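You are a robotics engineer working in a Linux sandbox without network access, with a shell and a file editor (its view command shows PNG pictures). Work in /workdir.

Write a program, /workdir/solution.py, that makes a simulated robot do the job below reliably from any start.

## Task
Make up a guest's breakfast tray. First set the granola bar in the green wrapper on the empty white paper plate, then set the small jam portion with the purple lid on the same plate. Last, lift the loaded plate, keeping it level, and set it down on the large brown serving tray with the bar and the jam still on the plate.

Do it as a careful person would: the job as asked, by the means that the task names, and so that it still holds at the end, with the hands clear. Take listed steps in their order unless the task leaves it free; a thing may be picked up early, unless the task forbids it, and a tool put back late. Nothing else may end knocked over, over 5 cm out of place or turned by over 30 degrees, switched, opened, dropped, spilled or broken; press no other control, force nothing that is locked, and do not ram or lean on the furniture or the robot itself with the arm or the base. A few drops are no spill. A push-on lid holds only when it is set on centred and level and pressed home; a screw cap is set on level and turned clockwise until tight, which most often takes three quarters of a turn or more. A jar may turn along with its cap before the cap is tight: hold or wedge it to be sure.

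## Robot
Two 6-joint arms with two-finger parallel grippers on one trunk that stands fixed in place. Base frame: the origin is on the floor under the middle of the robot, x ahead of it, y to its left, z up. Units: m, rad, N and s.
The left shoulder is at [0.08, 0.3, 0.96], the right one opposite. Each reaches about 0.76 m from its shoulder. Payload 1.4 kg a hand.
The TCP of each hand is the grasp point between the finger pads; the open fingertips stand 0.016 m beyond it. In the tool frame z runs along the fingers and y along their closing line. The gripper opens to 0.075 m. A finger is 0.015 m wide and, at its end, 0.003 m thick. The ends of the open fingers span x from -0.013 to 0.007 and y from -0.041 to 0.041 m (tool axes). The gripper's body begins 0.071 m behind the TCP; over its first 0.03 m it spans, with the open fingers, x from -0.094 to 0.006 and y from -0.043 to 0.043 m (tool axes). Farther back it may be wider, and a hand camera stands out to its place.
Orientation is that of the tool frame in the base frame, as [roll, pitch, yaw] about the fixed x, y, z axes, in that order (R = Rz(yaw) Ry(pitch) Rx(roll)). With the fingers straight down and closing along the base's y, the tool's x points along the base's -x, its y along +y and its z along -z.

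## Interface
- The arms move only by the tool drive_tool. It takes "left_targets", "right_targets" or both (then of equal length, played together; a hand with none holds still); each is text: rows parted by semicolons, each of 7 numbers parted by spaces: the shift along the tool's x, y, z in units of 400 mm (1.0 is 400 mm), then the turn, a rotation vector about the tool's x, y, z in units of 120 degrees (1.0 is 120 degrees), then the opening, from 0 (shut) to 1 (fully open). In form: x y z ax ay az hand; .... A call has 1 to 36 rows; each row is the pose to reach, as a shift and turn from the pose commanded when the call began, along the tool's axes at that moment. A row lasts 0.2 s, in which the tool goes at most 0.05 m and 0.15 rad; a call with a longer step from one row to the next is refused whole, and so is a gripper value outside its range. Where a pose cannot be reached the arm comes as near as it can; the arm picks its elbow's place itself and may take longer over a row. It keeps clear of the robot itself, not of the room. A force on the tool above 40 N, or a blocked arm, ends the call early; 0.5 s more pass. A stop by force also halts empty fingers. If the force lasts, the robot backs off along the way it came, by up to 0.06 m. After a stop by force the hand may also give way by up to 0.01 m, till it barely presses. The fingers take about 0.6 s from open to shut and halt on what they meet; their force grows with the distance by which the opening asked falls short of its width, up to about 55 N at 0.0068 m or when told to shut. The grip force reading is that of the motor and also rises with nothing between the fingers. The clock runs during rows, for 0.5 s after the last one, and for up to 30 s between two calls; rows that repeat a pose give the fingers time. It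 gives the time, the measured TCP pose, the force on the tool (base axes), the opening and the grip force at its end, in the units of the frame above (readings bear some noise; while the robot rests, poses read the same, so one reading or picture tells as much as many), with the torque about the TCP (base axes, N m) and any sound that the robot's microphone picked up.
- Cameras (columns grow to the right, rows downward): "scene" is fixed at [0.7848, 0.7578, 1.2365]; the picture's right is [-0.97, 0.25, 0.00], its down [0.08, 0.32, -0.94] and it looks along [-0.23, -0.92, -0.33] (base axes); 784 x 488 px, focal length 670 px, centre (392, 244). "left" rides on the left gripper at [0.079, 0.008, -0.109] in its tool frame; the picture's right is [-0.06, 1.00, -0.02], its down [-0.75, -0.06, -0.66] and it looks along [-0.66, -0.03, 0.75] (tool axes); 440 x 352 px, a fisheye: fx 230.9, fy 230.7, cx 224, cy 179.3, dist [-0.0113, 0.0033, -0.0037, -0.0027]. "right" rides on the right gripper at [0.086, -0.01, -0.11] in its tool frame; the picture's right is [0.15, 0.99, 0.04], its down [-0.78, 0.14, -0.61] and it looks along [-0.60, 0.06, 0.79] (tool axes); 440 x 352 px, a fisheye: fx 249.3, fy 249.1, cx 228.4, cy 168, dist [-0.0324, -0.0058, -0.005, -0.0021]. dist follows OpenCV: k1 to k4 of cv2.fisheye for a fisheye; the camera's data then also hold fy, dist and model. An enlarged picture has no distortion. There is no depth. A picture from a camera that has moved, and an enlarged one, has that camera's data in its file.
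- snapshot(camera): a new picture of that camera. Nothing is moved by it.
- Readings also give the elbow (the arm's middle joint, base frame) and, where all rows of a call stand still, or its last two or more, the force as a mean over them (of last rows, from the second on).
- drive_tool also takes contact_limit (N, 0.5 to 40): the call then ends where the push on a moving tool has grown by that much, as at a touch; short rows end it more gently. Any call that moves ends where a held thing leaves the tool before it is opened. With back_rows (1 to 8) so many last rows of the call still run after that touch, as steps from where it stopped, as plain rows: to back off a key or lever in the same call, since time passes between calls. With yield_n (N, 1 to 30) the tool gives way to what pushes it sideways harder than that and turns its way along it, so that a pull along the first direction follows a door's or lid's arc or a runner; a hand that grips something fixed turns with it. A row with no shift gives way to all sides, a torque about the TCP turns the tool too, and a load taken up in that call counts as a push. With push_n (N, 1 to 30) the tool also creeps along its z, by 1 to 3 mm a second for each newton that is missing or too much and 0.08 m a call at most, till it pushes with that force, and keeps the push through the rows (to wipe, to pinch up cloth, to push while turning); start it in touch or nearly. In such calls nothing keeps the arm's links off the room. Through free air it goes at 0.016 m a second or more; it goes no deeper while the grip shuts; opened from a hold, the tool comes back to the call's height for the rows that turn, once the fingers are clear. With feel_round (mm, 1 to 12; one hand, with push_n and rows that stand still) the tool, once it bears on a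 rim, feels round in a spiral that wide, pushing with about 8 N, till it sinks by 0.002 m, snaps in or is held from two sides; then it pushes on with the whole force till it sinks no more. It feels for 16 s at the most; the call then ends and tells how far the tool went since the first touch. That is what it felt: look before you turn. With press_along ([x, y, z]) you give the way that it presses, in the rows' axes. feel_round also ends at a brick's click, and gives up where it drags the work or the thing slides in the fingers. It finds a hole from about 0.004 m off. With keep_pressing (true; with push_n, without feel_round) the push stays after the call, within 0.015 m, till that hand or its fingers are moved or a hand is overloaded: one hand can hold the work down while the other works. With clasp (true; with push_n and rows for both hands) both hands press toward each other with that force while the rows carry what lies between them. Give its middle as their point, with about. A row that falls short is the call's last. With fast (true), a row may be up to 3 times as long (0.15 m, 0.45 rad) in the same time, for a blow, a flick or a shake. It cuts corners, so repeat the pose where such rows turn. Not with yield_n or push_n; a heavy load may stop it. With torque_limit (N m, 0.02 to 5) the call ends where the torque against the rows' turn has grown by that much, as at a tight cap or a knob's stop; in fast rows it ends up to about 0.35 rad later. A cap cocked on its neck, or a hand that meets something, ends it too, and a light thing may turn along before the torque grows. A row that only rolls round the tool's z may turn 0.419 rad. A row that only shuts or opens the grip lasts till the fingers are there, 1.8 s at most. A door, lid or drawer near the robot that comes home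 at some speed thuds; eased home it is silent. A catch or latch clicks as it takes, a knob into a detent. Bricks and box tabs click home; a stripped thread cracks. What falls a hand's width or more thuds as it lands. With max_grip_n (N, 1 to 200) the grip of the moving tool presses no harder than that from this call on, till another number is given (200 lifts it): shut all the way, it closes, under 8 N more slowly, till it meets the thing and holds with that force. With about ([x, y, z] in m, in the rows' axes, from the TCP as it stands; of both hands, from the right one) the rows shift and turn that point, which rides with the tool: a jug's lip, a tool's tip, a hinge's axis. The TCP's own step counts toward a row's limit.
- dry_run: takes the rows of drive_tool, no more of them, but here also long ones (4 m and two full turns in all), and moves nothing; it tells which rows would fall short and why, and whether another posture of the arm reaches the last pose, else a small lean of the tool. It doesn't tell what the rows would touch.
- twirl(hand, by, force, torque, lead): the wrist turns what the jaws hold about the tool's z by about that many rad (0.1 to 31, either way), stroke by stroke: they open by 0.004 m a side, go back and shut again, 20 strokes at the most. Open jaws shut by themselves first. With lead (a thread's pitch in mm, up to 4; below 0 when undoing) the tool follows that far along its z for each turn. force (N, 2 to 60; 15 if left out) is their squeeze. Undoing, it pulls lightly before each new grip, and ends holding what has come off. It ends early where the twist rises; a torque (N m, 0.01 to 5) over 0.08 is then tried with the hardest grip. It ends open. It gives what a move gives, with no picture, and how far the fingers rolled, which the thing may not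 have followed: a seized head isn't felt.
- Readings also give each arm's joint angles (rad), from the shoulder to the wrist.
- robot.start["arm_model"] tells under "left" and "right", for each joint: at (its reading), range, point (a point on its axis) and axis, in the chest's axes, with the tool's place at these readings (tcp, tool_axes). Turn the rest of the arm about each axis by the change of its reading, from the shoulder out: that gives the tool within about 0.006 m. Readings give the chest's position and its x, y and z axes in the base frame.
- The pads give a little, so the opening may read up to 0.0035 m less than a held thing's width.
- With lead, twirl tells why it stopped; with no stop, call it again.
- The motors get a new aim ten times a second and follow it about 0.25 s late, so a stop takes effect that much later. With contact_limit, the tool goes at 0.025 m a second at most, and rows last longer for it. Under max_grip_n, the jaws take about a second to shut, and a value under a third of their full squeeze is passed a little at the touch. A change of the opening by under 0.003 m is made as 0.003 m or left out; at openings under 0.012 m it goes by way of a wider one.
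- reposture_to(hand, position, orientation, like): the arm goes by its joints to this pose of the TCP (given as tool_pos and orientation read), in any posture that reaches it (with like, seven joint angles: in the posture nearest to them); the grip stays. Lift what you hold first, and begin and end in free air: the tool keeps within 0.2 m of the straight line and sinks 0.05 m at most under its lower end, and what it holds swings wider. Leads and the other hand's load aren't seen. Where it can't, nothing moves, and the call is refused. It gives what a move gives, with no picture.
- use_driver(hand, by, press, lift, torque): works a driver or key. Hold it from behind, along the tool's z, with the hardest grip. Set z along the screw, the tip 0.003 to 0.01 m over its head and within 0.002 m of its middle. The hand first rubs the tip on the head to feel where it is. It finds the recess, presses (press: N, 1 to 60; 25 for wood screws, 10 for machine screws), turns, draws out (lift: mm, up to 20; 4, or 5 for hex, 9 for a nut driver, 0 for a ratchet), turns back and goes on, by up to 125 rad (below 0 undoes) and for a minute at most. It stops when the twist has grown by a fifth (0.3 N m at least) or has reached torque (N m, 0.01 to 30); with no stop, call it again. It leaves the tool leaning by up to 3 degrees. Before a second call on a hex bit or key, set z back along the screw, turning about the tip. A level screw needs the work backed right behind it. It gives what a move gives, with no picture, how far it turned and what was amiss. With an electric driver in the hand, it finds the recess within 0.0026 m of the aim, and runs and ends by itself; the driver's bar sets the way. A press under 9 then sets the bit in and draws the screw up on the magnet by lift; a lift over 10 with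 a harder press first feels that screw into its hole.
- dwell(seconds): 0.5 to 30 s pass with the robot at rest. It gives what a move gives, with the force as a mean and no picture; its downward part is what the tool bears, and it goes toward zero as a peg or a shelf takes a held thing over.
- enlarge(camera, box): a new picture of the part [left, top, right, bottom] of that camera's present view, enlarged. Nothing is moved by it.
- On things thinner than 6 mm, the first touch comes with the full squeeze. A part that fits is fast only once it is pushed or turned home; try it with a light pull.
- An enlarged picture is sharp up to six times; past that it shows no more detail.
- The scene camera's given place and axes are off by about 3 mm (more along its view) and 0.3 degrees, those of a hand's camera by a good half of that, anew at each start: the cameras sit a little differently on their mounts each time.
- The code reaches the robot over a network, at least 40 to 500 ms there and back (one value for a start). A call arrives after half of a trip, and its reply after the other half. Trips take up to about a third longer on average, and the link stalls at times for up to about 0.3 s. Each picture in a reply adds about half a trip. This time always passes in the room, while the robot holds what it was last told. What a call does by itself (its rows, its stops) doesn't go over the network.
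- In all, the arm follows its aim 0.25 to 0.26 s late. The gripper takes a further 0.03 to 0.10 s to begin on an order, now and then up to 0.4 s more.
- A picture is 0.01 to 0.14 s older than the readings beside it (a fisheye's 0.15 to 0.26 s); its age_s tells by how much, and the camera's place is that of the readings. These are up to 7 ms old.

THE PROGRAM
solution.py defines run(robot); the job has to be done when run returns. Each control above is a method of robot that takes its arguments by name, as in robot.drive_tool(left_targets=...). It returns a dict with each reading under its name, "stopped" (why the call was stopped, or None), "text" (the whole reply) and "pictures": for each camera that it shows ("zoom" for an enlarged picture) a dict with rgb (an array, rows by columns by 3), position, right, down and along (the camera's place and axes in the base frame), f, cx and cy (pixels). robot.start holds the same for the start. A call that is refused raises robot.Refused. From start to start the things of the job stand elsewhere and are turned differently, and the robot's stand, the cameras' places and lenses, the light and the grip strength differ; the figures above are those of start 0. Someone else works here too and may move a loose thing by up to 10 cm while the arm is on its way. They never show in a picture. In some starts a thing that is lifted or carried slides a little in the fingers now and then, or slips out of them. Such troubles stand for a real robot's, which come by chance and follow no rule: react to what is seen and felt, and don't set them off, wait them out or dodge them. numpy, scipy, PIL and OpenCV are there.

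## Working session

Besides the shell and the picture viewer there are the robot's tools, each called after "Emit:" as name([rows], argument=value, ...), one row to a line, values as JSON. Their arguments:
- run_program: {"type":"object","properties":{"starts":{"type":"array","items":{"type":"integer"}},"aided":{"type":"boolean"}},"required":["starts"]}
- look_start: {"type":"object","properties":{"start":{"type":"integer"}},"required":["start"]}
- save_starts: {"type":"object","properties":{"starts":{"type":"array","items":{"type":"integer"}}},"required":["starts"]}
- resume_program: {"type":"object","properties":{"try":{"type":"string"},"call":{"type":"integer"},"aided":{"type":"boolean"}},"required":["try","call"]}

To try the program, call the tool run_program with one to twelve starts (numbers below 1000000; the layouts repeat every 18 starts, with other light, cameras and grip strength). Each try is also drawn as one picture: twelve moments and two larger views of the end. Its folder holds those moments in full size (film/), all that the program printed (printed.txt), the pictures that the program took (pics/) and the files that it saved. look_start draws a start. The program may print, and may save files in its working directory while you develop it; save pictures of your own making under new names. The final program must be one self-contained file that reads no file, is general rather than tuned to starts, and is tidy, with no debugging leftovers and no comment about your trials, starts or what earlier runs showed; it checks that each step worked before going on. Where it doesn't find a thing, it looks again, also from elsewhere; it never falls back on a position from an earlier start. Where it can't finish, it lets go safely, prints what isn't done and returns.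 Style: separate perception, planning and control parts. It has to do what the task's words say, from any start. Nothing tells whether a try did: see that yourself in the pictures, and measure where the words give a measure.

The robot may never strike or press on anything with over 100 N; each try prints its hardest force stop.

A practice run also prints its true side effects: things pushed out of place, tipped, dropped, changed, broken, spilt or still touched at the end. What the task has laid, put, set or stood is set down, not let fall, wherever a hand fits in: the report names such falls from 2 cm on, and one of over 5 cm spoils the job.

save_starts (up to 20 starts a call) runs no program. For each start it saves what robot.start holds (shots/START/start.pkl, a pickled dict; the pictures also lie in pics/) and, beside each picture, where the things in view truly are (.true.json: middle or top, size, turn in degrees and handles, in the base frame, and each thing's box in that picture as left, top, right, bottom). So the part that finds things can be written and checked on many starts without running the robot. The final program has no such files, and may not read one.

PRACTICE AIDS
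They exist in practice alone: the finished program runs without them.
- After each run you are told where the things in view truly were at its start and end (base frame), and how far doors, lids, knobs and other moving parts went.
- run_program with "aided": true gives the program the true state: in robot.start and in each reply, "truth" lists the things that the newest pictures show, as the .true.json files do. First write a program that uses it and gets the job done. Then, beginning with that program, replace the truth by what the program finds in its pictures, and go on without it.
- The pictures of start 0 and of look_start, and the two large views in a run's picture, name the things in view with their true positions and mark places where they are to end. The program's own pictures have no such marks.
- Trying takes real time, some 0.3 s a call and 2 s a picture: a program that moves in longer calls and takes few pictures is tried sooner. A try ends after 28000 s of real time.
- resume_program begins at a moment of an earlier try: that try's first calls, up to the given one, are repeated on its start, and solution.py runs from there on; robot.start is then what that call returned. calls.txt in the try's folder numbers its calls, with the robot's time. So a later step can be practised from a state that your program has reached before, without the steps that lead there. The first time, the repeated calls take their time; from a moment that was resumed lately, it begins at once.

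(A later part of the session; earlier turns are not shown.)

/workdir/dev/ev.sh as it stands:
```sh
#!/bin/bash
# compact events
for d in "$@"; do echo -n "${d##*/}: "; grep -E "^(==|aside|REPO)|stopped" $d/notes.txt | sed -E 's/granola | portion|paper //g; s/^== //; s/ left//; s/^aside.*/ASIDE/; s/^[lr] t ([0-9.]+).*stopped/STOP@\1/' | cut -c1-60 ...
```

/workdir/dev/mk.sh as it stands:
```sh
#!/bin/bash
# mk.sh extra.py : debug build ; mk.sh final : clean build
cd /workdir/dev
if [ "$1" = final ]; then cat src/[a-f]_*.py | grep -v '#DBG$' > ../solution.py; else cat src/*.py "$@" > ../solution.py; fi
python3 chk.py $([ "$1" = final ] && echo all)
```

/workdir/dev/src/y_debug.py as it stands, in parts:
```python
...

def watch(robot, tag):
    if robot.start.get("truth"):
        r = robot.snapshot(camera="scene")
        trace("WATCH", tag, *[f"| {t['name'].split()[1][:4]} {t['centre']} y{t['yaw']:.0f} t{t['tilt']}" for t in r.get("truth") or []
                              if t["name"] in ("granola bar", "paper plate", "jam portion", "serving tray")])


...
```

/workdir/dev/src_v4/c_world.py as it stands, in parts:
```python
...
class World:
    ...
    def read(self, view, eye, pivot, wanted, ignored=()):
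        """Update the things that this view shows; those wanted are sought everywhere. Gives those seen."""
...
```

```bash
cd /workdir/dev && ls ../runs/070_start128 ../runs/071_start216 ../runs/072_start130; for r in 070_start128 071_start216 072_start130; do echo == $r; cut -c1-200 ../runs/$r/printed.txt | head -20; done; cat x8.py
```

```text
../runs/070_start128:
calls.txt
film
film.png
pics
printed.txt
solution.py

../runs/071_start216:
calls.txt
film
film.png
pics
printed.txt
solution.py

../runs/072_start130:
calls.txt
film
film.png
pics
printed.txt
solution.py
== 070_start128
begin            t0 w0.0 f0 z0.0 [0.632, -0.054, 0.869] y 14.0 t 0 hop 0mm/0d 0mm/0d [6. 0.]
to 0.0075        t174.7 w7.4 f0.1 z0.0 [0.633, -0.053, 0.87] y 15.0 t 1 hop 2mm/0d 1mm/0d [6. 1.]
to 0.0043        t176.2 w4.8 f0.7 z0.0 [0.635, -0.053, 0.87] y 15.0 t 1 hop 1mm/0d 1mm/0d [6. 1.]
to 0.0011        t177.3 w1.9 f56.9 z0.8 [0.635, -0.051, 0.873] y 16.0 t 3 hop 3mm/1d 1mm/0d [4. 3.]
wait             t178.5 w1.9 f57.5 z0.7 [0.635, -0.051, 0.873] y 16.0 t 3 hop 0mm/0d 0mm/0d [4. 3.]
up               t180.5 w1.9 f57.1 z25.1 [0.632, -0.053, 0.895] y 16.0 t 4 hop 1mm/0d 1mm/1d [5. 4.]
wait             t181.7 w1.9 f56.8 z24.7 [0.632, -0.053, 0.895] y 16.0 t 4 hop 0mm/0d 0mm/0d [5. 4.]
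carry            t183.0 w1.9 f57.0 z27.8 [0.651, -0.095, 0.898] y 16.0 t 4 hop 1mm/0d 1mm/0d [5. 4.]
carry            t184.4 w1.9 f57.0 z28.3 [0.669, -0.138, 0.898] y 16.0 t 4 hop 1mm/0d 0mm/0d [5. 4.]
carry            t185.8 w1.9 f57.4 z28.5 [0.683, -0.18, 0.898] y 16.0 t 4 hop 1mm/0d 0mm/1d [5. 4.]
carry            t187.2 w1.9 f57.4 z37.3 [0.701, -0.223, 0.91] y 16.0 t 4 hop 1mm/0d 1mm/0d [4. 4.]
carry            t188.5 w1.9 f57.5 z35.6 [0.716, -0.265, 0.908] y 16.0 t 4 hop 1mm/0d 0mm/0d [4. 4.]
carry            t190.0 w1.9 f56.9 z38.3 [0.737, -0.309, 0.91] y 16.0 t 3 hop 1mm/0d 0mm/1d [4. 3.]
carry            t191.3 w1.9 f57.0 z36.0 [0.754, -0.351, 0.907] y 16.0 t 3 hop 1mm/0d 0mm/0d [4. 3.]
== 071_start216
begin            t0 w0.0 f0 z0.0 [0.537, 0.027, 0.873] y -17.0 t 0 hop 0mm/0d 0mm/0d [0. 0.]
to 0.0075        t197.0 w6.9 f0.4 z0.1 [0.537, 0.027, 0.873] y -17.0 t 1 hop 0mm/0d 1mm/0d [1. 1.]
to 0.0043        t199.5 w3.8 f0.1 z0.1 [0.539, 0.027, 0.874] y -17.0 t 1 hop 1mm/0d 1mm/0d [1. 1.]
to 0.0011        t201.8 w1.4 f55.2 z1.7 [0.54, 0.027, 0.878] y -18.0 t 4 hop 2mm/1d 19mm/11d [4. 4.]
wait             t204.2 w1.4 f55.4 z1.8 [0.54, 0.027, 0.878] y -18.0 t 4 hop 0mm/0d 0mm/0d [4. 4.]
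up               t207.2 w1.4 f55.2 z28.7 [0.538, 0.023, 0.902] y -18.0 t 3 hop 1mm/0d 0mm/0d [3. 3.]
wait             t209.5 w1.4 f55.6 z28.6 [0.538, 0.023, 0.902] y -18.0 t 3 hop 0mm/0d 0mm/0d [3. 3.]
carry            t211.9 w1.4 f55.3 z31.2 [0.555, -0.016, 0.905] y -18.0 t 3 hop 1mm/0d 0mm/0d [3. 3.]
carry            t214.3 w1.4 f54.6 z31.3 [0.571, -0.06, 0.905] y -18.0 t 4 hop 1mm/0d 0mm/1d [4. 4.]
carry            t216.9 w1.4 f55.8 z31.3 [0.587, -0.102, 0.905] y -18.0 t 4 hop 1mm/0d 0mm/0d [4. 4.]
carry            t219.2 w1.4 f54.8 z31.0 [0.603, -0.144, 0.905] y -18.0 t 5 hop 0mm/0d 1mm/0d [5. 5.]
carry            t221.5 w1.4 f55.4 z31.0 [0.616, -0.188, 0.906] y -18.0 t 5 hop 0mm/0d 0mm/0d [5. 5.]
carry            t223.9 w1.4 f54.9 z37.3 [0.635, -0.229, 0.915] y -19.0 t 6 hop 0mm/1d 1mm/0d [6. 6.]
carry            t226.4 w1.4 f55.2 z38.1 [0.653, -0.272, 0.916] y -19.0 t 6 hop 0mm/0d 1mm/0d [6. 6.]
== 072_start130
begin            t0 w0.0 f0 z0.0 [0.589, 0.035, 0.878] y -13.0 t 0 hop 0mm/0d 0mm/0d [0. 0.]
to 0.0075        t153.0 w8.1 f0.3 z0.1 [0.59, 0.035, 0.879] y -13.0 t 0 hop 0mm/0d 1mm/0d [0. 0.]
to 0.0043        t154.9 w4.9 f0.2 z0.1 [0.591, 0.036, 0.88] y -13.0 t 1 hop 1mm/0d 1mm/0d [1. 1.]
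to 0.0011        t156.4 w2.7 f50.6 z0.1 [0.592, 0.036, 0.881] y -13.0 t 0 hop 0mm/0d 0mm/0d [0. 0.]
wait             t158.1 w2.7 f50.6 z0.1 [0.592, 0.036, 0.881] y -13.0 t 0 hop 0mm/0d 0mm/0d [0. 0.]
up               t160.4 w2.7 f51.4 z24.8 [0.589, 0.033, 0.904] y -13.0 t 1 hop 2mm/1d 2mm/2d [1. 1.]
wait             t162.1 w2.7 f51.8 z24.8 [0.589, 0.033, 0.904] y -13.0 t 1 hop 0mm/0d 0mm/0d [1. 1.]
carry            t163.9 w2.7 f50.9 z26.1 [0.604, -0.007, 0.906] y -13.0 t 1 hop 1mm/0d 1mm/1d [1. 1.]
carry            t165.7 w2.7 f50.8 z27.8 [0.622, -0.05, 0.908] y -13.0 t 1 hop 1mm/0d 0mm/1d [1. 1.]
carry            t167.5 w2.7 f51.1 z28.6 [0.638, -0.092, 0.909] y -13.0 t 1 hop 1mm/0d 1mm/1d [1. 1.]
carry            t169.3 w2.7 f51.2 z28.7 [0.656, -0.136, 0.91] y -13.0 t 1 hop 1mm/0d 1mm/1d [1. 1.]
carry            t171.2 w2.7 f51.2 z28.0 [0.67, -0.179, 0.91] y -13.0 t 1 hop 0mm/0d 1mm/1d [1. 1.]
carry            t172.9 w2.7 f51.1 z37.8 [0.687, -0.221, 0.923] y -13.0 t 1 hop 0mm/0d 0mm/1d [1. 1.]
carry            t174.7 w2.7 f50.6 z37.5 [0.707, -0.264, 0.923] y -13.0 t 1 hop 0mm/0d 1mm/0d [1. 1.]


HOLD,LIMIT=.0011,200
def run(robot):
    r=Rig(robot);r.o=.011
    for o in (HOLD+.0064,HOLD+.0032,HOLD): r.go(o,0,1,ramp=False,tag=f'to {o:.4f}',max_grip_n=LIMIT)
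    r.go(HOLD,0,2,ramp=False,tag='wait')
    r.go(HOLD,.044,6,ramp=False,tag='up',pitch=-2)
    r.go(HOLD,0,2,ramp=False,tag='wait')
    for k in range(7):
        d=r.R.T@np.array([0.017,-.043,0])/.4
        r.r=robot.drive_tool(right_targets='; '.join(' '.join(f'{x:.6f}' for x in [*d*u,0,0,0,HOLD/.075]) for u in (.26,.74,1)));r.show('carry')
```

```bash
cd /workdir/dev && cat > lever.py <<'E'
import re,sys,numpy as np,glob
for d in sorted(glob.glob('../runs/0[2-6]*')):
    try: L=open(d+'/notes.txt').read().split('\n')
    except: continue
    hand=None;T={};first=None
    for l in L:
        m=re.match(r'[lr] t [\d.]+ true \[(.*?)\]',l)
        if m: hand=np.array(m[1].split(),float)
        m=re.match(r'TRUTH \d\d(in|shut|up|over|landed|out) ',l)
        if m:
            o={a:(np.array(eval(b)),float(c),float(t)) for a,b,c,t in re.findall(r'\| (\w+) (\[.*?\]) y(-?\d+) t(\d+)',l)}
            if all(k in o for k in('bar','plat','port')):
                y=np.radians(o['plat'][1]);R=np.array([[np.cos(y),np.sin(y)],[-np.sin(y),np.cos(y)]])
                if m[1] in T: continue
                T[m[1]]=np.array([R@(o[k][0]-o['plat'][0])[:2] for k in('bar','port')]),o['plat'][2],o['port'][2]
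                if m[1]=='shut':
                    u=(o['plat'][0]-hand)[:2];u/=np.linalg.norm(u)
                    first=[round(1e3*(o[k][0]-o['plat'][0])[:2]@u) for k in('bar','port')]
    if first and 'landed' in T:
        hop=(np.linalg.norm(T['landed'][0]-T['shut'][0],axis=1)*1e3).round()
        print(d[8:],'along',first,'hop',hop,'jamtilt',T['landed'][2], '***' if hop.max()>4 else '')
E
python3 lever.py > o1.txt; wc -l o1.txt; grep '\*\*\*' o1.txt; python3 - <<'E'
import re,numpy as np
a=np.array([eval(re.search(r'along (\[.*?\])',l)[1]) for l in open('/workdir/dev/o1.txt')])
print(np.percentile(a,[5,25,50,75,95],axis=0))
E
```

```text
70 o1.txt
029_start38 along [17, -21] hop [30. 14.] jamtilt 8.0 ***
036_start40 along [-15, 29] hop [ 6. 12.] jamtilt 11.0 ***
036_start41 along [-13, 31] hop [ 4. 11.] jamtilt 3.0 ***
036_start43 along [-14, 25] hop [ 7. 47.] jamtilt 5.0 ***
044_start128 along [-36, 15] hop [4. 9.] jamtilt 2.0 ***
063_start128 along [-37, 13] hop [23. 44.] jamtilt 166.0 ***
[[-23.55 -29.  ]
 [-18.    -3.  ]
 [-15.    18.5 ]
 [-10.    27.  ]
 [ 21.55  31.55]]
```

```bash
cd /workdir/dev && ./mk.sh && python3 -c "import sys; sys.path.insert(0,'..'); import solution; print('ok')"; sed -i 's/^def watch(robot, tag):/def watch(robot, tag):/' src/y_debug.py
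```

```text
ok
```

Emit:
run_program(starts=[128,129,130,216,28,38,40,41,43,150,151,152], aided=true)

```text
start 128: the program ran to its end; ended at 187 s after 144 calls; force stops 0; side effects: none; picture: runs/073_start128/film.png
truly, at the start (base frame, m): granola bar middle [0.642, 0.194, 0.868], turned 125.0 degrees; paper plate middle [0.635, -0.051, 0.869], turned 11.0 degrees; jam portion middle [0.672, 0.099, 0.867], turned -32.0 degrees; serving tray middle [0.739, -0.441, 0.869], turned -92.0 degrees
truly, at the end (base frame, m): granola bar middle [0.711, -0.433, 0.882], turned 78.0 degrees; paper plate middle [0.729, -0.444, 0.877], turned -49.0 degrees; jam portion middle [0.775, -0.424, 0.881], turned -121.0 degrees; serving tray middle [0.739, -0.441, 0.869], turned -92.0 degrees
truly, parts that move: crockery cupboard door turns from 0 (shut) to 100 (open) degrees: 0 at the start, 0 to 0 on the way, 0 at the end; upper cutlery drawer slides from 0 (shut) to 420 (open) mm: 0 at the start, 0 to 0 on the way, 0 at the end
Done: the plate stands on the tray with the granola bar and the jam on it.

start 129: the program ran to its end; ended at 222 s after 143 calls; force stops 0; side effects: none; picture: runs/073_start129/film.png
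truly, at the start (base frame, m): granola bar middle [0.631, 0.41, 0.877], turned 173.0 degrees; paper plate middle [0.595, 0.055, 0.878], turned 12.0 degrees; jam portion middle [0.621, 0.313, 0.877], turned -135.0 degrees; serving tray middle [0.638, -0.36, 0.878], turned 94.0 degrees; upper cutlery drawer middle [0.72, -0.456, 0.659], slid to 0.0 (shut 0.0, open 0.42)
truly, at the end (base frame, m): granola bar middle [0.626, -0.369, 0.891], turned 102.0 degrees; paper plate middle [0.656, -0.362, 0.886], turned -45.0 degrees; jam portion middle [0.686, -0.359, 0.89], turned 174.0 degrees; serving tray middle [0.638, -0.359, 0.878], turned 94.0 degrees
truly, parts that move: upper cutlery drawer slides from 0 (shut) to 420 (open) mm: 0 at the start, 0 to 0 on the way, 0 at the end; crockery cupboard door turns from 0 (shut) to 100 (open) degrees: 16.4 at the start, 16.4 to 16.4 on the way, 16.4 at the end
Done: the plate stands on the tray with the granola bar and the jam on it.

start 130: the program ran to its end; ended at 256 s after 154 calls; force stops 0; side effects: top jam tipped; picture: runs/073_start130/film.png
truly, at the start (base frame, m): granola bar middle [0.668, 0.303, 0.878], turned -13.0 degrees; paper plate middle [0.589, 0.036, 0.878], turned -13.0 degrees; jam portion middle [0.661, 0.185, 0.877], turned -47.0 degrees; serving tray middle [0.734, -0.331, 0.879], turned 79.0 degrees; upper cutlery drawer middle [0.713, -0.497, 0.66], slid to 0.0 (shut 0.0, open 0.42); crockery cupboard door middle [0.558, 0.23, 0.486], turned to 0.0 degrees (shut 0.0, open 100.0); plastic cup middle [0.834, 0.386, 0.913], turned 88.0 degrees
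truly, at the end (base frame, m): granola bar middle [0.755, -0.33, 0.892], turned -36.0 degrees; paper plate middle [0.74, -0.311, 0.886], turned -23.0 degrees; jam portion middle [0.787, -0.295, 0.89], turned -72.0 degrees; serving tray middle [0.734, -0.331, 0.879], turned 79.0 degrees; plastic cup middle [0.834, 0.386, 0.913], turned 88.0 degrees
truly, parts that move: upper cutlery drawer slides from 0 (shut) to 420 (open) mm: 0 at the start, 0 to 0 on the way, 0 at the end; crockery cupboard door turns from 0 (shut) to 100 (open) degrees: 0 at the start, 0 to 0 on the way, 0 at the end
Stopped: cannot find the jam portion.
Not done, or not seen to be: the jam portion on the plate.
Not done, or not seen to be: the plate on the tray.

start 216: the program ran to its end; ended at 300 s after 170 calls; force stops 0; side effects: none; picture: runs/073_start216/film.png
truly, at the start (base frame, m): granola bar middle [0.638, 0.21, 0.872], turned -77.0 degrees; paper plate middle [0.537, 0.028, 0.873], turned -17.0 degrees; jam portion middle [0.503, 0.225, 0.871], turned -74.0 degrees; serving tray middle [0.705, -0.324, 0.873], turned -102.0 degrees; plastic cup middle [0.748, 0.445, 0.911], turned 29.0 degrees; upper cutlery drawer middle [0.679, -0.481, 0.654], slid to 0.0 (shut 0.0, open 0.42); crockery cupboard door middle [0.487, 0.238, 0.48], turned to 0.0 degrees (shut 0.0, open 100.0)
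truly, at the end (base frame, m): granola bar middle [0.687, -0.341, 0.886], turned -48.0 degrees; paper plate middle [0.703, -0.319, 0.881], turned -36.0 degrees; jam portion middle [0.707, -0.286, 0.884], turned -155.0 degrees; serving tray middle [0.706, -0.324, 0.873], turned -102.0 degrees; plastic cup middle [0.748, 0.445, 0.911], turned 29.0 degrees
truly, parts that move: upper cutlery drawer slides from 0 (shut) to 420 (open) mm: 0 at the start, 0 to 0 on the way, 0 at the end; crockery cupboard door turns from 0 (shut) to 100 (open) degrees: 0 at the start, 0 to 0 on the way, 0 at the end
Done: the plate stands on the tray with the granola bar and the jam on it.

start 28: the program ran to its end; ended at 168 s after 124 calls; force stops 0; side effects: none; picture: runs/073_start28/film.png
truly, at the start (base frame, m): granola bar middle [0.523, 0.32, 0.869], turned 95.0 degrees; paper plate middle [0.532, 0.009, 0.87], turned 1.0 degrees; jam portion middle [0.524, 0.189, 0.868], turned -114.0 degrees; serving tray middle [0.692, -0.327, 0.87], turned 78.0 degrees; upper cutlery drawer middle [0.671, -0.501, 0.652], slid to 0.0 (shut 0.0, open 0.42)
truly, at the end (base frame, m): granola bar middle [0.71, -0.307, 0.883], turned 130.0 degrees; paper plate middle [0.685, -0.323, 0.878], turned -19.0 degrees; jam portion middle [0.66, -0.34, 0.882], turned -132.0 degrees; serving tray middle [0.692, -0.327, 0.87], turned 78.0 degrees; plastic cup middle [0.762, 0.443, 0.906], turned 40.0 degrees
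truly, parts that move: upper cutlery drawer slides from 0 (shut) to 420 (open) mm: 0 at the start, 0 to 0 on the way, 0 at the end; crockery cupboard door turns from 0 (shut) to 100 (open) degrees: 0 at the start, 0 to 0 on the way, 0 at the end
Done: the plate stands on the tray with the granola bar and the jam on it.

start 38: the program ran to its end; ended at 252 s after 152 calls; force stops 0; side effects: none; picture: runs/073_start38/film.png
truly, at the start (base frame, m): granola bar middle [0.642, 0.194, 0.868], turned 125.0 degrees; paper plate middle [0.635, -0.051, 0.869], turned 11.0 degrees; jam portion middle [0.672, 0.099, 0.867], turned -32.0 degrees; serving tray middle [0.739, -0.441, 0.869], turned -92.0 degrees
truly, at the end (base frame, m): granola bar middle [0.769, -0.439, 0.882], turned 97.0 degrees; paper plate middle [0.744, -0.442, 0.877], turned -44.0 degrees; jam portion middle [0.716, -0.43, 0.881], turned -64.0 degrees; serving tray middle [0.74, -0.441, 0.869], turned -92.0 degrees
truly, parts that move: crockery cupboard door turns from 0 (shut) to 100 (open) degrees: 0 at the start, 0 to 0 on the way, 0 at the end; upper cutlery drawer slides from 0 (shut) to 420 (open) mm: 0 at the start, 0 to 0 on the way, 0 at the end
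Done: the plate stands on the tray with the granola bar and the jam on it.

start 40: the program ran to its end; ended at 184 s after 131 calls; force stops 0; side effects: none; picture: runs/073_start40/film.png
truly, at the start (base frame, m): granola bar middle [0.668, 0.303, 0.878], turned -13.0 degrees; paper plate middle [0.589, 0.036, 0.878], turned -13.0 degrees; jam portion middle [0.661, 0.185, 0.877], turned -47.0 degrees; serving tray middle [0.734, -0.331, 0.879], turned 79.0 degrees; upper cutlery drawer middle [0.713, -0.497, 0.66], slid to 0.0 (shut 0.0, open 0.42); crockery cupboard door middle [0.558, 0.23, 0.486], turned to 0.0 degrees (shut 0.0, open 100.0); plastic cup middle [0.834, 0.386, 0.913], turned 88.0 degrees
truly, at the end (base frame, m): granola bar middle [0.724, -0.333, 0.891], turned -33.0 degrees; paper plate middle [0.738, -0.321, 0.886], turned -29.0 degrees; jam portion middle [0.753, -0.296, 0.89], turned -81.0 degrees; serving tray middle [0.734, -0.331, 0.879], turned 79.0 degrees; plastic cup middle [0.834, 0.386, 0.913], turned 88.0 degrees
truly, parts that move: upper cutlery drawer slides from 0 (shut) to 420 (open) mm: 0 at the start, 0 to 0 on the way, 0 at the end; crockery cupboard door turns from 0 (shut) to 100 (open) degrees: 0 at the start, 0 to 0 on the way, 0 at the end
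Done: the plate stands on the tray with the granola bar and the jam on it.

start 41: the program ran to its end; ended at 185 s after 149 calls; force stops 0; side effects: none; picture: runs/073_start41/film.png
truly, at the start (base frame, m): granola bar middle [0.661, 0.325, 0.866], turned 39.0 degrees; paper plate middle [0.596, -0.014, 0.866], turned -13.0 degrees; jam portion middle [0.75, 0.144, 0.865], turned 117.0 degrees; serving tray middle [0.635, -0.419, 0.867], turned 12.0 degrees
truly, at the end (base frame, m): granola bar middle [0.646, -0.406, 0.879], turned -51.0 degrees; paper plate middle [0.625, -0.425, 0.874], turned -37.0 degrees; jam portion middle [0.611, -0.444, 0.879], turned 64.0 degrees; serving tray middle [0.636, -0.42, 0.867], turned 12.0 degrees; plastic cup middle [0.882, 0.336, 0.902], turned 52.0 degrees
truly, parts that move: crockery cupboard door turns from 0 (shut) to 100 (open) degrees: 16.6 at the start, 16.6 to 16.6 on the way, 16.6 at the end; upper cutlery drawer slides from 0 (shut) to 420 (open) mm: 0 at the start, 0 to 0 on the way, 0 at the end
Done: the plate stands on the tray with the granola bar and the jam on it.

start 43: the program ran to its end; ended at 171 s after 131 calls; force stops 0; side effects: none; picture: runs/073_start43/film.png
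truly, at the start (base frame, m): granola bar middle [0.59, 0.297, 0.867], turned 114.0 degrees; paper plate middle [0.625, 0.01, 0.868], turned 100.0 degrees; jam portion middle [0.633, 0.18, 0.866], turned -114.0 degrees; serving tray middle [0.73, -0.358, 0.868], turned 90.0 degrees; upper cutlery drawer middle [0.72, -0.507, 0.649], slid to 0.0 (shut 0.0, open 0.42)
truly, at the end (base frame, m): granola bar middle [0.712, -0.361, 0.881], turned 94.0 degrees; paper plate middle [0.736, -0.361, 0.876], turned 45.0 degrees; jam portion middle [0.774, -0.348, 0.88], turned 164.0 degrees; serving tray middle [0.729, -0.358, 0.868], turned 90.0 degrees; plastic cup middle [0.819, 0.412, 0.904], turned 28.0 degrees
truly, parts that move: upper cutlery drawer slides from 0 (shut) to 420 (open) mm: 0 at the start, 0 to 0 on the way, 0 at the end; crockery cupboard door turns from 0 (shut) to 100 (open) degrees: 14.7 at the start, 14.7 to 14.7 on the way, 14.7 at the end
Done: the plate stands on the tray with the granola bar and the jam on it.

start 150: the program ran to its end; ended at 163 s after 137 calls; force stops 0; side effects: none; picture: runs/073_start150/film.png
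truly, at the start (base frame, m): granola bar middle [0.543, 0.289, 0.869], turned 173.0 degrees; paper plate middle [0.553, 0.086, 0.87], turned -5.0 degrees; jam portion middle [0.664, 0.33, 0.868], turned -116.0 degrees; serving tray middle [0.68, -0.353, 0.87], turned 14.0 degrees; upper cutlery drawer middle [0.713, -0.412, 0.651], slid to 0.0 (shut 0.0, open 0.42)
truly, at the end (base frame, m): granola bar middle [0.666, -0.355, 0.883], turned 135.0 degrees; paper plate middle [0.682, -0.346, 0.878], turned -27.0 degrees; jam portion middle [0.714, -0.324, 0.882], turned -153.0 degrees; serving tray middle [0.68, -0.353, 0.87], turned 14.0 degrees
truly, parts that move: upper cutlery drawer slides from 0 (shut) to 420 (open) mm: 0 at the start, 0 to 0 on the way, 0 at the end; crockery cupboard door turns from 0 (shut) to 100 (open) degrees: 0 at the start, 0 to 0 on the way, 0 at the end
Done: the plate stands on the tray with the granola bar and the jam on it.

start 151: the program ran to its end; ended at 179 s after 134 calls; force stops 0; side effects: none; picture: runs/073_start151/film.png
truly, at the start (base frame, m): granola bar middle [0.59, 0.297, 0.867], turned 114.0 degrees; paper plate middle [0.625, 0.01, 0.868], turned 100.0 degrees; jam portion middle [0.633, 0.18, 0.866], turned -114.0 degrees; serving tray middle [0.73, -0.358, 0.868], turned 90.0 degrees
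truly, at the end (base frame, m): granola bar middle [0.76, -0.355, 0.881], turned 95.0 degrees; paper plate middle [0.731, -0.36, 0.876], turned 46.0 degrees; jam portion middle [0.705, -0.364, 0.88], turned -166.0 degrees; serving tray middle [0.729, -0.358, 0.868], turned 90.0 degrees; plastic cup middle [0.819, 0.412, 0.904], turned 28.0 degrees
truly, parts that move: crockery cupboard door turns from 0 (shut) to 100 (open) degrees: 14.7 at the start, 14.7 to 14.7 on the way, 14.7 at the end; upper cutlery drawer slides from 0 (shut) to 420 (open) mm: 0 at the start, 0 to 0 on the way, 0 at the end
Done: the plate stands on the tray with the granola bar and the jam on it.

start 152: the program ran to its end; ended at 164 s after 135 calls; force stops 0; side effects: none; picture: runs/073_start152/film.png
truly, at the start (base frame, m): granola bar middle [0.515, 0.358, 0.875], turned -109.0 degrees; paper plate middle [0.578, 0.138, 0.876], turned -171.0 degrees; jam portion middle [0.585, 0.383, 0.875], turned -1.0 degrees; serving tray middle [0.727, -0.167, 0.876], turned -174.0 degrees; upper cutlery drawer middle [0.67, -0.387, 0.658], slid to 0.0837 (shut 0.0, open 0.42); plastic fork middle [0.709, -0.239, 0.627], turned -83.0 degrees; plastic fork middle [0.735, -0.237, 0.627], turned -83.0 degrees; plastic fork tray middle [0.735, -0.236, 0.633], turned -84.0 degrees; plastic fork middle [0.727, -0.399, 0.627], turned -83.0 degrees; plastic fork middle [0.693, -0.081, 0.627], turned -83.0 degrees
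truly, at the end (base frame, m): granola bar middle [0.717, -0.189, 0.889], turned 136.0 degrees; paper plate middle [0.731, -0.17, 0.884], turned 173.0 degrees; jam portion middle [0.744, -0.134, 0.888], turned -86.0 degrees; serving tray middle [0.727, -0.167, 0.876], turned -174.0 degrees; plastic cup middle [0.794, 0.512, 0.911], turned 37.0 degrees
truly, parts that move: upper cutlery drawer slides from 0 (shut) to 420 (open) mm: 83.7 at the start, 83.7 to 83.7 on the way, 83.7 at the end; crockery cupboard door turns from 0 (shut) to 100 (open) degrees: 0 at the start, 0 to 0 on the way, 0 at the end
Done: the plate stands on the tray with the granola bar and the jam on it.
```

```bash
cd /workdir/dev && python3 pl.py ../runs/073_*; ./ev.sh ../runs/073_*; python3 - <<'E'
s=open('/workdir/dev/lever.py').read().replace("0[2-6]*","07[3-9]*")
exec(s)
E
```

```text
073_start128 shut:t1 h1 w3.0f9 HOP4 | 0.0:t3 h24 w3.0f8 | 0.1:t2 h36 w3.0f10 | 0.2:t2 h41 w3.0f10 | 0.4:t2 h40 w3.0f10 | 0.5:t2 h39 w3.0f10 | 0.7:t2 h40 w3.0f10 | 0.8:t2 h39 w3.0f9 | 1.0:t3 h40 w3.0f10 | LOOK(0.49/0.58) | over:t3 h40 w3.0f10 | landed:t1 h9 w3.0f9 | out:t0 h8 w21.1f0 

073_start129 shut:t2 h2 w2.6f9 | 0.0:t2 h26 w2.6f8 | 0.1:t2 h36 w2.6f9 | 0.2:t2 h36 w2.6f9 | 0.4:t6 h25 w2.3f7 | 0.5:t6 h29 w2.3f8 | 0.7:t6 h38 w2.3f8 | 0.8:t6 h38 w2.3f8 | 1.0:t6 h38 w2.3f8 | LOOK(0.60/0.70) | over:t6 h38 w2.3f8 | landed:t5 h14 w2.3f7 | out:t0 h8 w21.3f0 

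073_start130 shut:t1 h1 w3.2f8 | 0.0:t1 h28 w3.2f8 | 0.1:t2 h32 w3.2f8 | 0.2:t2 h31 w3.2f8 HOP41 | 0.3:t2 h33 w3.5f7 | 0.5:t4 h29 w3.0f6 | 0.6:t3 h30 w3.2f7 | 0.7:t3 h37 w3.2f6 | 0.8:t2 h41 w3.2f6 | 1.0:t2 h41 w3.2f6 | LOOK(0.48/0.68) | over:t2 h40 w3.2f6 | landed:t1 h10 w3.0f6 | out:t0 h8 w21.9f0 HOP5 

073_start150 shut:t2 h2 w2.0f9 HOP5 | 0.0:t3 h29 w2.0f9 | 0.1:t3 h32 w2.0f9 | 0.2:t3 h34 w2.0f9 | 0.3:t3 h31 w2.0f10 | 0.4:t2 h32 w2.0f9 | 0.5:t2 h30 w2.0f9 | 0.6:t2 h31 w2.0f9 | 0.7:t2 h30 w2.0f9 | 0.8:t2 h38 w2.0f10 | 1.0:t2 h35 w2.0f9 | LOOK(0.47/0.50) | over:t2 h35 w2.0f9 | landed:t2 h10 w2.0f9 | out:t0 h8 w20.0f0 

073_start151 shut:t0 h0 w3.5f9 | 0.0:t1 h27 w3.5f10 | 0.1:t1 h27 w3.5f9 | 0.2:t1 h36 w3.5f10 | 0.4:t0 h44 w3.5f10 | 0.5:t0 h43 w3.5f9 | 0.7:t1 h44 w3.5f9 | 0.8:t1 h44 w3.5f9 | 1.0:t2 h43 w3.5f9 | LOOK(0.48/0.52) | over:t2 h43 w3.5f9 | landed:t1 h9 w3.5f10 | out:t0 h8 w22.5f0 

073_start152 shut:t1 h1 w2.0f8 | 0.0:t1 h28 w2.0f8 | 0.1:t1 h33 w2.0f8 | 0.2:t1 h32 w2.0f8 | 0.4:t2 h32 w2.0f9 | 0.5:t2 h32 w2.0f9 | 0.7:t3 h32 w2.0f9 | 0.8:t3 h30 w2.0f9 | 1.0:t3 h45 w2.0f9 | LOOK(0.56/0.60) | over:t3 h45 w2.0f9 | landed:t2 h11 w2.0f9 | out:t0 h8 w20.0f0 

073_start216 shut:t1 h0 w3.2f9 | 0.0:t4 h24 w2.9f8 | 0.1:t4 h21 w2.9f6 | 0.2:t4 h22 w2.9f7 | 0.4:t4 h23 w2.9f6 | 0.5:t5 h25 w3.0f6 | 0.7:t5 h22 w3.0f7 | 0.8:t5 h23 w3.0f7 | 1.0:t5 h31 w3.0f7 | LOOK(0.52/0.55) | over:t5 h31 w3.0f7 | landed:t6 h15 w2.9f6 | out:t0 h8 w21.8f0 

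073_start28 shut:t1 h1 w2.1f8 | 0.0:t2 h29 w2.1f8 | 0.1:t2 h33 w2.1f9 | 0.2:t1 h33 w2.1f8 | 0.4:t1 h32 w2.1f9 | 0.5:t1 h32 w2.1f9 | 0.7:t0 h36 w2.1f8 | 0.8:t0 h41 w2.1f9 | 1.0:t0 h42 w2.1f9 | LOOK(0.41/0.52) | over:t0 h42 w2.1f9 | landed:t3 h11 w2.1f8 | out:t0 h8 w20.3f0 

073_start38 shut:t2 h3 w2.6f8 HOP4 | 0.0:t10 h13 w4.0f5 | LOOK(0.35/0.68) | 0.0:t9 h16 w3.3f8 | 0.1:t8 h18 w3.3f9 | 0.2:t8 h26 w3.3f9 | 0.4:t7 h28 w3.3f9 | 0.5:t11 h23 w2.6f5 | LOOK(0.53/0.67) | 0.0:t9 h26 w3.0f8 | 0.2:t11 h22 w3.3f8 | 0.5:t12 h22 w3.0f8 | 0.7:t12 h22 w3.0f8 | 1.0:t12 h22 w3.0f8 | LOOK(0.34/0.70) | over:t12 h22 w3.0f8 | landed:t3 h11 w2.6f4 | out:t0 h8 w21.5f0 

073_start40 shut:t2 h3 w2.7f8 HOP10 | 0.0:t3 h30 w2.7f8 | 0.1:t3 h34 w2.7f9 | 0.2:t3 h34 w2.9f8 | 0.3:t3 h36 w2.9f9 | 0.5:t3 h37 w2.9f8 | 0.6:t3 h36 w2.9f8 | 0.7:t3 h47 w2.3f7 | 0.8:t3 h46 w2.3f7 | 1.0:t4 h50 w2.3f7 | LOOK(0.59/0.67) | over:t4 h50 w2.5f6 | landed:t5 h14 w2.3f6 | out:t0 h8 w20.3f0 

073_start41 shut:t2 h3 w2.7f9 HOP10 | 0.0:t4 h28 w2.7f9 | 0.1:t4 h33 w2.7f9 | 0.2:t4 h36 w2.7f9 | 0.3:t4 h37 w2.7f8 | 0.5:t4 h37 w2.7f9 | 0.6:t4 h39 w2.7f9 | 0.7:t4 h38 w2.7f9 | 0.8:t4 h41 w2.7f9 | 1.0:t4 h43 w2.7f9 | LOOK(0.57/0.63) | over:t4 h43 w2.7f9 | landed:t3 h16 w2.7f9 | out:t0 h8 w21.7f0 

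073_start43 shut:t2 h2 w2.7f8 HOP7 | 0.0:t10 h12 w4.3f4 | LOOK(0.49/0.53) | 0.0:t1 h36 w2.7f8 | 0.1:t0 h34 w2.7f8 | 0.2:t1 h44 w2.7f8 | 0.4:t1 h43 w2.7f9 | 0.5:t1 h44 w2.7f8 | 0.7:t1 h44 w2.7f8 | 0.8:t1 h43 w2.7f9 | 1.0:t1 h43 w2.7f8 | LOOK(0.51/0.55) | over:t1 h43 w2.7f8 | landed:t2 h10 w2.7f8 | out:t0 h8 w21.8f0 

073_start128: bar;put bar;jam;STOP@73.5 in row 6 (left hand): the held thing the tool; the;jam;put jam;plate right;put plate;
073_start129: bar;STOP@38.4 in row 7 (left hand): the held thing the tool; the;bar;put bar;jam;put jam;plate right;put plate;
073_start130: bar;put bar;jam;put jam;plate right;put plate;
073_start150: bar;put bar;jam;put jam;plate right;put plate;
073_start151: bar;put bar;jam;put jam;plate right;put plate;
073_start152: bar;put bar;jam;put jam;plate right;put plate;
073_start216: bar;put bar;jam;STOP@140.5 in row 7 (left hand): the held thing the tool; th;jam;put jam;plate right;put plate;
073_start28: bar;put bar;jam;put jam;plate right;put plate;
073_start38: bar;put bar;jam;put jam;plate right;put plate;
073_start40: bar;put bar;jam;put jam;plate right;put plate;
073_start41: bar;put bar;jam;ASIDE;jam;put jam;plate right;put plate;
073_start43: bar;put bar;jam;put jam;plate right;put plate;
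073_start128 along [-20, 19] hop [1. 1.] jamtilt 1.0 
073_start129 along [-19, 23] hop [1. 1.] jamtilt 5.0 
073_start130 along [-20, 10] hop [37. 42.] jamtilt 179.0 ***
073_start150 along [-15, 30] hop [0. 1.] jamtilt 2.0 
073_start151 along [19, -18] hop [0. 0.] jamtilt 1.0 
073_start152 along [-15, 16] hop [1. 2.] jamtilt 2.0 
073_start216 along [-12, 4] hop [2. 2.] jamtilt 6.0 
073_start28 along [25, -25] hop [0. 0.] jamtilt 3.0 
073_start38 along [17, -29] hop [1. 1.] jamtilt 3.0 
073_start40 along [-13, 14] hop [1. 0.] jamtilt 5.0 
073_start41 along [20, -12] hop [1. 1.] jamtilt 3.0 
073_start43 along [-18, 19] hop [1. 1.] jamtilt 2.0 
```

```bash
cd /workdir/dev && sed -n '/TRUTH ..in/,$p' ../runs/073_start130/notes.txt | cut -c1-250 | head -70
```

```text
TRUTH 07in | bar [0.574, 0.017, 0.883] y-27 t0 | plat [0.589, 0.035, 0.878] y-13 t0 | port [0.592, 0.066, 0.882] y-76 t0 | tray [0.734, -0.331, 0.879] y79 t0
r t 136.7 true [0.4986 0.01   0.8848] lag [-0.3 -0.7  0.9] F [-2.9 -3.6  1.3] elb 1.93 1.93 w 0.0192 0.1
r t 138.6 true [0.4986 0.01   0.8849] lag [-0.3 -0.7  0.7] F [-1.  -1.7 -0.3] elb 1.932 1.93 w 0.0122 0.2
r t 140.2 true [0.4985 0.01   0.8849] lag [-0.4 -0.7  0.4] F [-2.1 -1.5  0.4] elb 1.932 1.93 w 0.0084 0.3
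r t 141.8 true [0.4979 0.0094 0.8836] lag [-1.  -1.3 -1.2] F [-0.9 -2.   0. ] elb 1.932 1.93 w 0.0035 4
r t 143.2 true [0.4981 0.0093 0.883 ] lag [-0.8 -1.4 -1.8] F [-2.3 -2.  -0.2] elb 1.93 1.93 w 0.0032 8.4
TRUTH 08shut | bar [0.576, 0.017, 0.885] y-27 t1 | plat [0.591, 0.036, 0.879] y-13 t1 | port [0.593, 0.067, 0.883] y-75 t1 | tray [0.734, -0.331, 0.879] y79 t0
== put plate
tray shown 1 traced 0.8698 merit 0.5198 [ 0.7416 -0.3183]
tray accept? 1.937e-07 alone 3.303
LOOK 14 scene err [ 0.3886 -0.0046  1.4357] +- [0.1199 0.1623 1.8227] | tray [ 0.742 -0.318  0.866 79.414  0.995  0.     0.   ]
tray moved [-0.0001 -0.001   0.     -0.0001  0.0002  0.      0.    ]
landing 2 [-0.     -0.      0.0697  0.0424 -0.039 ] 0
r t 147.2 true [0.4956 0.0067 0.9083] lag [ -2.5  -2.6 -16.1] F [ 1.3  1.6 -4.1] elb 1.93 1.92 w 0.0032 8.1
r t 148.3 true [0.4949 0.0057 0.9115] lag [ -3.2  -3.6 -17.1] F [ 1.8  1.5 -2.8] elb 1.93 1.91 w 0.0032 8.2
WATCH part 0.00 | bar [0.572, 0.014, 0.912] y-26 t1 | plat [0.587, 0.033, 0.906] y-12 t1 | port [0.59, 0.063, 0.909] y-75 t1 | tray [0.734, -0.331, 0.879] y79 t0
r t 150.1 true [ 0.5124 -0.0323  0.9146] lag [ -2.9  -1.2 -14. ] F [ 3.4  4.4 -0.9] elb 1.981 1.98 w 0.0032 8.5
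WATCH part 0.12 | bar [0.59, -0.027, 0.916] y-29 t2 | plat [0.605, -0.009, 0.91] y-15 t2 | port [0.609, 0.022, 0.913] y-78 t2 | tray [0.734, -0.331, 0.879] y79 t0
r t 152.4 true [ 0.5277 -0.0727  0.9164] lag [ -4.9  -1.1 -12.2] F [-0.7 -1.6 -2.2] elb 2.037 2.03 w 0.0032 7.5
WATCH part 0.25 | bar [0.645, -0.062, 0.915] y-23 t2 | plat [0.621, -0.043, 0.909] y-11 t2 | port [0.664, -0.017, 0.911] y-59 t178 | tray [0.734, -0.331, 0.879] y79 t0
r t 154.2 true [ 0.5473 -0.1133  0.9175] lag [ -2.5  -1.3 -11.1] F [ 2.5  2.  -2.5] elb 2.051 2.05 w 0.0035 6.8
WATCH part 0.38 | bar [0.665, -0.109, 0.917] y-26 t2 | plat [0.642, -0.088, 0.911] y-14 t2 | port [0.686, -0.065, 0.913] y-62 t178 | tray [0.734, -0.331, 0.879] y79 t0
r t 156.1 true [ 0.5631 -0.1535  0.916 ] lag [ -3.9  -1.  -12.6] F [ 0.5  1.7 -1.9] elb 2.065 2.06 w 0.003 5.8
WATCH part 0.50 | bar [0.683, -0.154, 0.913] y-27 t4 | plat [0.661, -0.134, 0.907] y-14 t4 | port [0.705, -0.111, 0.907] y-63 t176 | tray [0.734, -0.331, 0.879] y79 t0
r t 157.8 true [ 0.5776 -0.194   0.917 ] lag [ -6.7  -1.1 -11.6] F [-1.   0.6  0.1] elb 2.066 2.05 w 0.0032 6.6
WATCH part 0.62 | bar [0.697, -0.2, 0.915] y-29 t4 | plat [0.676, -0.179, 0.908] y-17 t3 | port [0.721, -0.158, 0.909] y-65 t177 | tray [0.734, -0.331, 0.879] y79 t0
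r t 159.8 true [ 0.5949 -0.2345  0.9217] lag [-6.6 -1.1 -6.9] F [-5.8 -0.8 -0.4] elb 2.039 2.02 w 0.0032 6.1
WATCH part 0.75 | bar [0.714, -0.244, 0.921] y-31 t3 | plat [0.694, -0.222, 0.915] y-19 t3 | port [0.74, -0.203, 0.916] y-67 t177 | tray [0.734, -0.331, 0.879] y79 t0
r t 161.6 true [ 0.6133 -0.2736  0.9249] lag [-5.4  0.2 -3.7] F [-4.7 -0.9 -0.2] elb 1.983 1.97 w 0.0032 6
WATCH part 0.88 | bar [0.732, -0.289, 0.925] y-34 t2 | plat [0.713, -0.266, 0.919] y-21 t2 | port [0.759, -0.249, 0.921] y-70 t178 | tray [0.734, -0.331, 0.879] y79 t0
r t 163.5 true [ 0.631  -0.3142  0.9248] lag [-4.9  0.1 -3.8] F [-2.1  0.7 -0.8] elb 1.911 1.9 w 0.0032 5.9
WATCH part 1.00 | bar [0.749, -0.335, 0.925] y-36 t2 | plat [0.731, -0.311, 0.919] y-24 t2 | port [0.778, -0.296, 0.921] y-72 t178 | tray [0.734, -0.331, 0.879] y79 t0
r t 165.1 true [ 0.631  -0.3142  0.9247] lag [-4.9  0.1 -3.9] F [-5.1  0.5  0.3] elb 1.911 1.9 w 0.0032 6.3
r t 166.2 true [ 0.631  -0.3142  0.9247] lag [-4.9  0.1 -3.9] F [-3.8 -0.5 -0.2] elb 1.911 1.9 w 0.0032 6.2
r t 167.4 true [ 0.631  -0.3142  0.9247] lag [-4.9  0.1 -3.9] F [-2.9  1.  -0.4] elb 1.911 1.9 w 0.0032 5.8
held shown 0.6833 traced 0.4751
LOOK 15 hand err [0. 0. 0.] +- [0.2 0.2 1. ] | plate [ 0.633 -0.311  0.933  2.476  1.    -5.722 30.597]
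held [-0.0018 -0.0328  0.0976] [ 0.0018 -0.8812 -0.4728]
tray shown 1 traced 0.649 merit 0.299 [ 0.7413 -0.319 ]
tray shown 1 traced 0.6626 merit 0.3126 [ 0.7413 -0.3192]
tray shown 1 traced 0.6644 merit 0.3144 [ 0.7412 -0.319 ]
tray accept? 1.196e-06 alone 3.373
LOOK 16 scene err [ 0.4171 -0.0236  1.8353] +- [0.1116 0.1528 1.7203] | tray [   0.741   -0.319    0.866 -100.857    0.996    0.       0.   ]
tray moved [-0.0005 -0.0017  0.     -3.1464  0.0014  0.      0.    ]
landing 2 [-0.     -0.      0.0697  0.0424 -0.039 ] 0
TRUTH 09over | bar [0.749, -0.334, 0.925] y-36 t3 | plat [0.731, -0.311, 0.918] y-24 t2 | port [0.778, -0.295, 0.92] y-72 t178 | tray [0.734, -0.331, 0.879] y79 t0
r t 174.8 true [ 0.6344 -0.3136  0.9033] lag [-1.5  0.7 -0.1] F [0.6 0.4 2.1] elb 1.915 1.92 w 0.0032 6.3
r t 176 true [ 0.6358 -0.3143  0.8909] lag [-0.9  0.3  0.5] F [-0.8  1.1  1.2] elb 1.92 1.93 w 0.003 5.3
r t 177 true [ 0.6363 -0.3148  0.8883] lag [-0.5 -0.2  1.9] F [-0.3  0.8  1.1] elb 1.922 1.93 w 0.003 5.2
r t 178 true [ 0.6381 -0.3146  0.8878] lag [ 1.5 -0.3  5.4] F [-0.8  0.5  2.1] elb 1.922 1.93 w 0.003 5.3
r t 179 true [ 0.6392 -0.3144  0.8874] lag [ 2.6 -0.1  9. ] F [-0.6  0.6  3.3] elb 1.922 1.93 w 0.003 5
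touched [ 3.2581 -0.1409 -0.046 ]
r t 179.9 true [ 0.6392 -0.3141  0.8877] lag [2.6 0.2 4.3] F [1.2 0.  0.7] elb 1.922 1.93 w 0.003 5.6
r t 180.9 true [ 0.6392 -0.314   0.8879] lag [2.6 0.3 0.4] F [ 4.2  0.9 -1. ] elb 1.922 1.93 w 0.003 5.5
TRUTH 10landed | bar [0.758, -0.334, 0.895] y-36 t2 | plat [0.74, -0.311, 0.888] y-23 t1 | port [0.787, -0.295, 0.892] y-72 t179 | tray [0.734, -0.331, 0.879] y79 t0
r t 182.8 true [ 0.6416 -0.3139  0.8946] lag [5.  0.4 7.1] F [ 2.7  0.7 -0.2] elb 1.92 1.93 w 0.0219 0.1
r t 185.2 true [ 0.6393 -0.3147  0.8919] lag [ 1.3 -0.3 -2.1] F [-4.7  0.3 -1.9] elb 1.791 1.78 w 0.0219 0
r t 187.2 true [ 0.6033 -0.3144  0.9068] lag [ 1.5 -2.1 -4. ] F [ 5.5 -0.8 -1.3] elb 1.946 1.94 w 0.0219 0.1
TRUTH 11out | bar [0.755, -0.33, 0.892] y-36 t0 | plat [0.74, -0.311, 0.886] y-23 t0 | port [0.787, -0.295, 0.89] y-72 t180 | tray [0.734, -0.331, 0.879] y79 t0
r t 189.2 true [ 0.6007 -0.3152  0.9597] lag [ -1.1  -2.9 -10. ] F [ 1.9  0.6 -1.9] elb 1.855 1.84 w 0.0219 0
r t 193.6 true [ 0.4816 -0.3154  1.0375] lag [ 1.8 -0.8 -8.2] F [ 1.5  1.2 -1.4] elb 1.361 1.34 w 0.0259 0
plate shown 0.8167 traced 0.7656 merit 0.4772 [ 0.73   -0.2947]
plate accept? -4.264e-08 alone 3.719
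tray shown 0.8667 traced 0.6805 merit 0.3772 [ 0.726  -0.3129]
tray accept? -1.441 alone 6.329
granola bar [ 0.7658 -0.3037  0.878 ] misfit 1.544 off 0.4936 [40.25 29.  ]
granola bar [ 0.7658 -0.3037  0.878 ] misfit 0.3905 off 0.4605 [40.25 29.  ]
granola bar [ 0.7658 -0.3037  0.878 ] misfit 1.058 off 0.7311 [40.25 29.  ]
granola bar accept? 4.494 alone 1.058
LOOK 17 right err [ 3.9596 -0.84    1.4566] +- [0.4571 0.3536 2.3147] | plate [ 0.732 -0.295  0.874  0.     1.001  0.19   0.025] | tray [ 0.721 -0.314  0.866 83.52   0.984  0.     0.   ] | granola bar [  0.743  -0.312   0.883 153.311   0.997   1.183 
```

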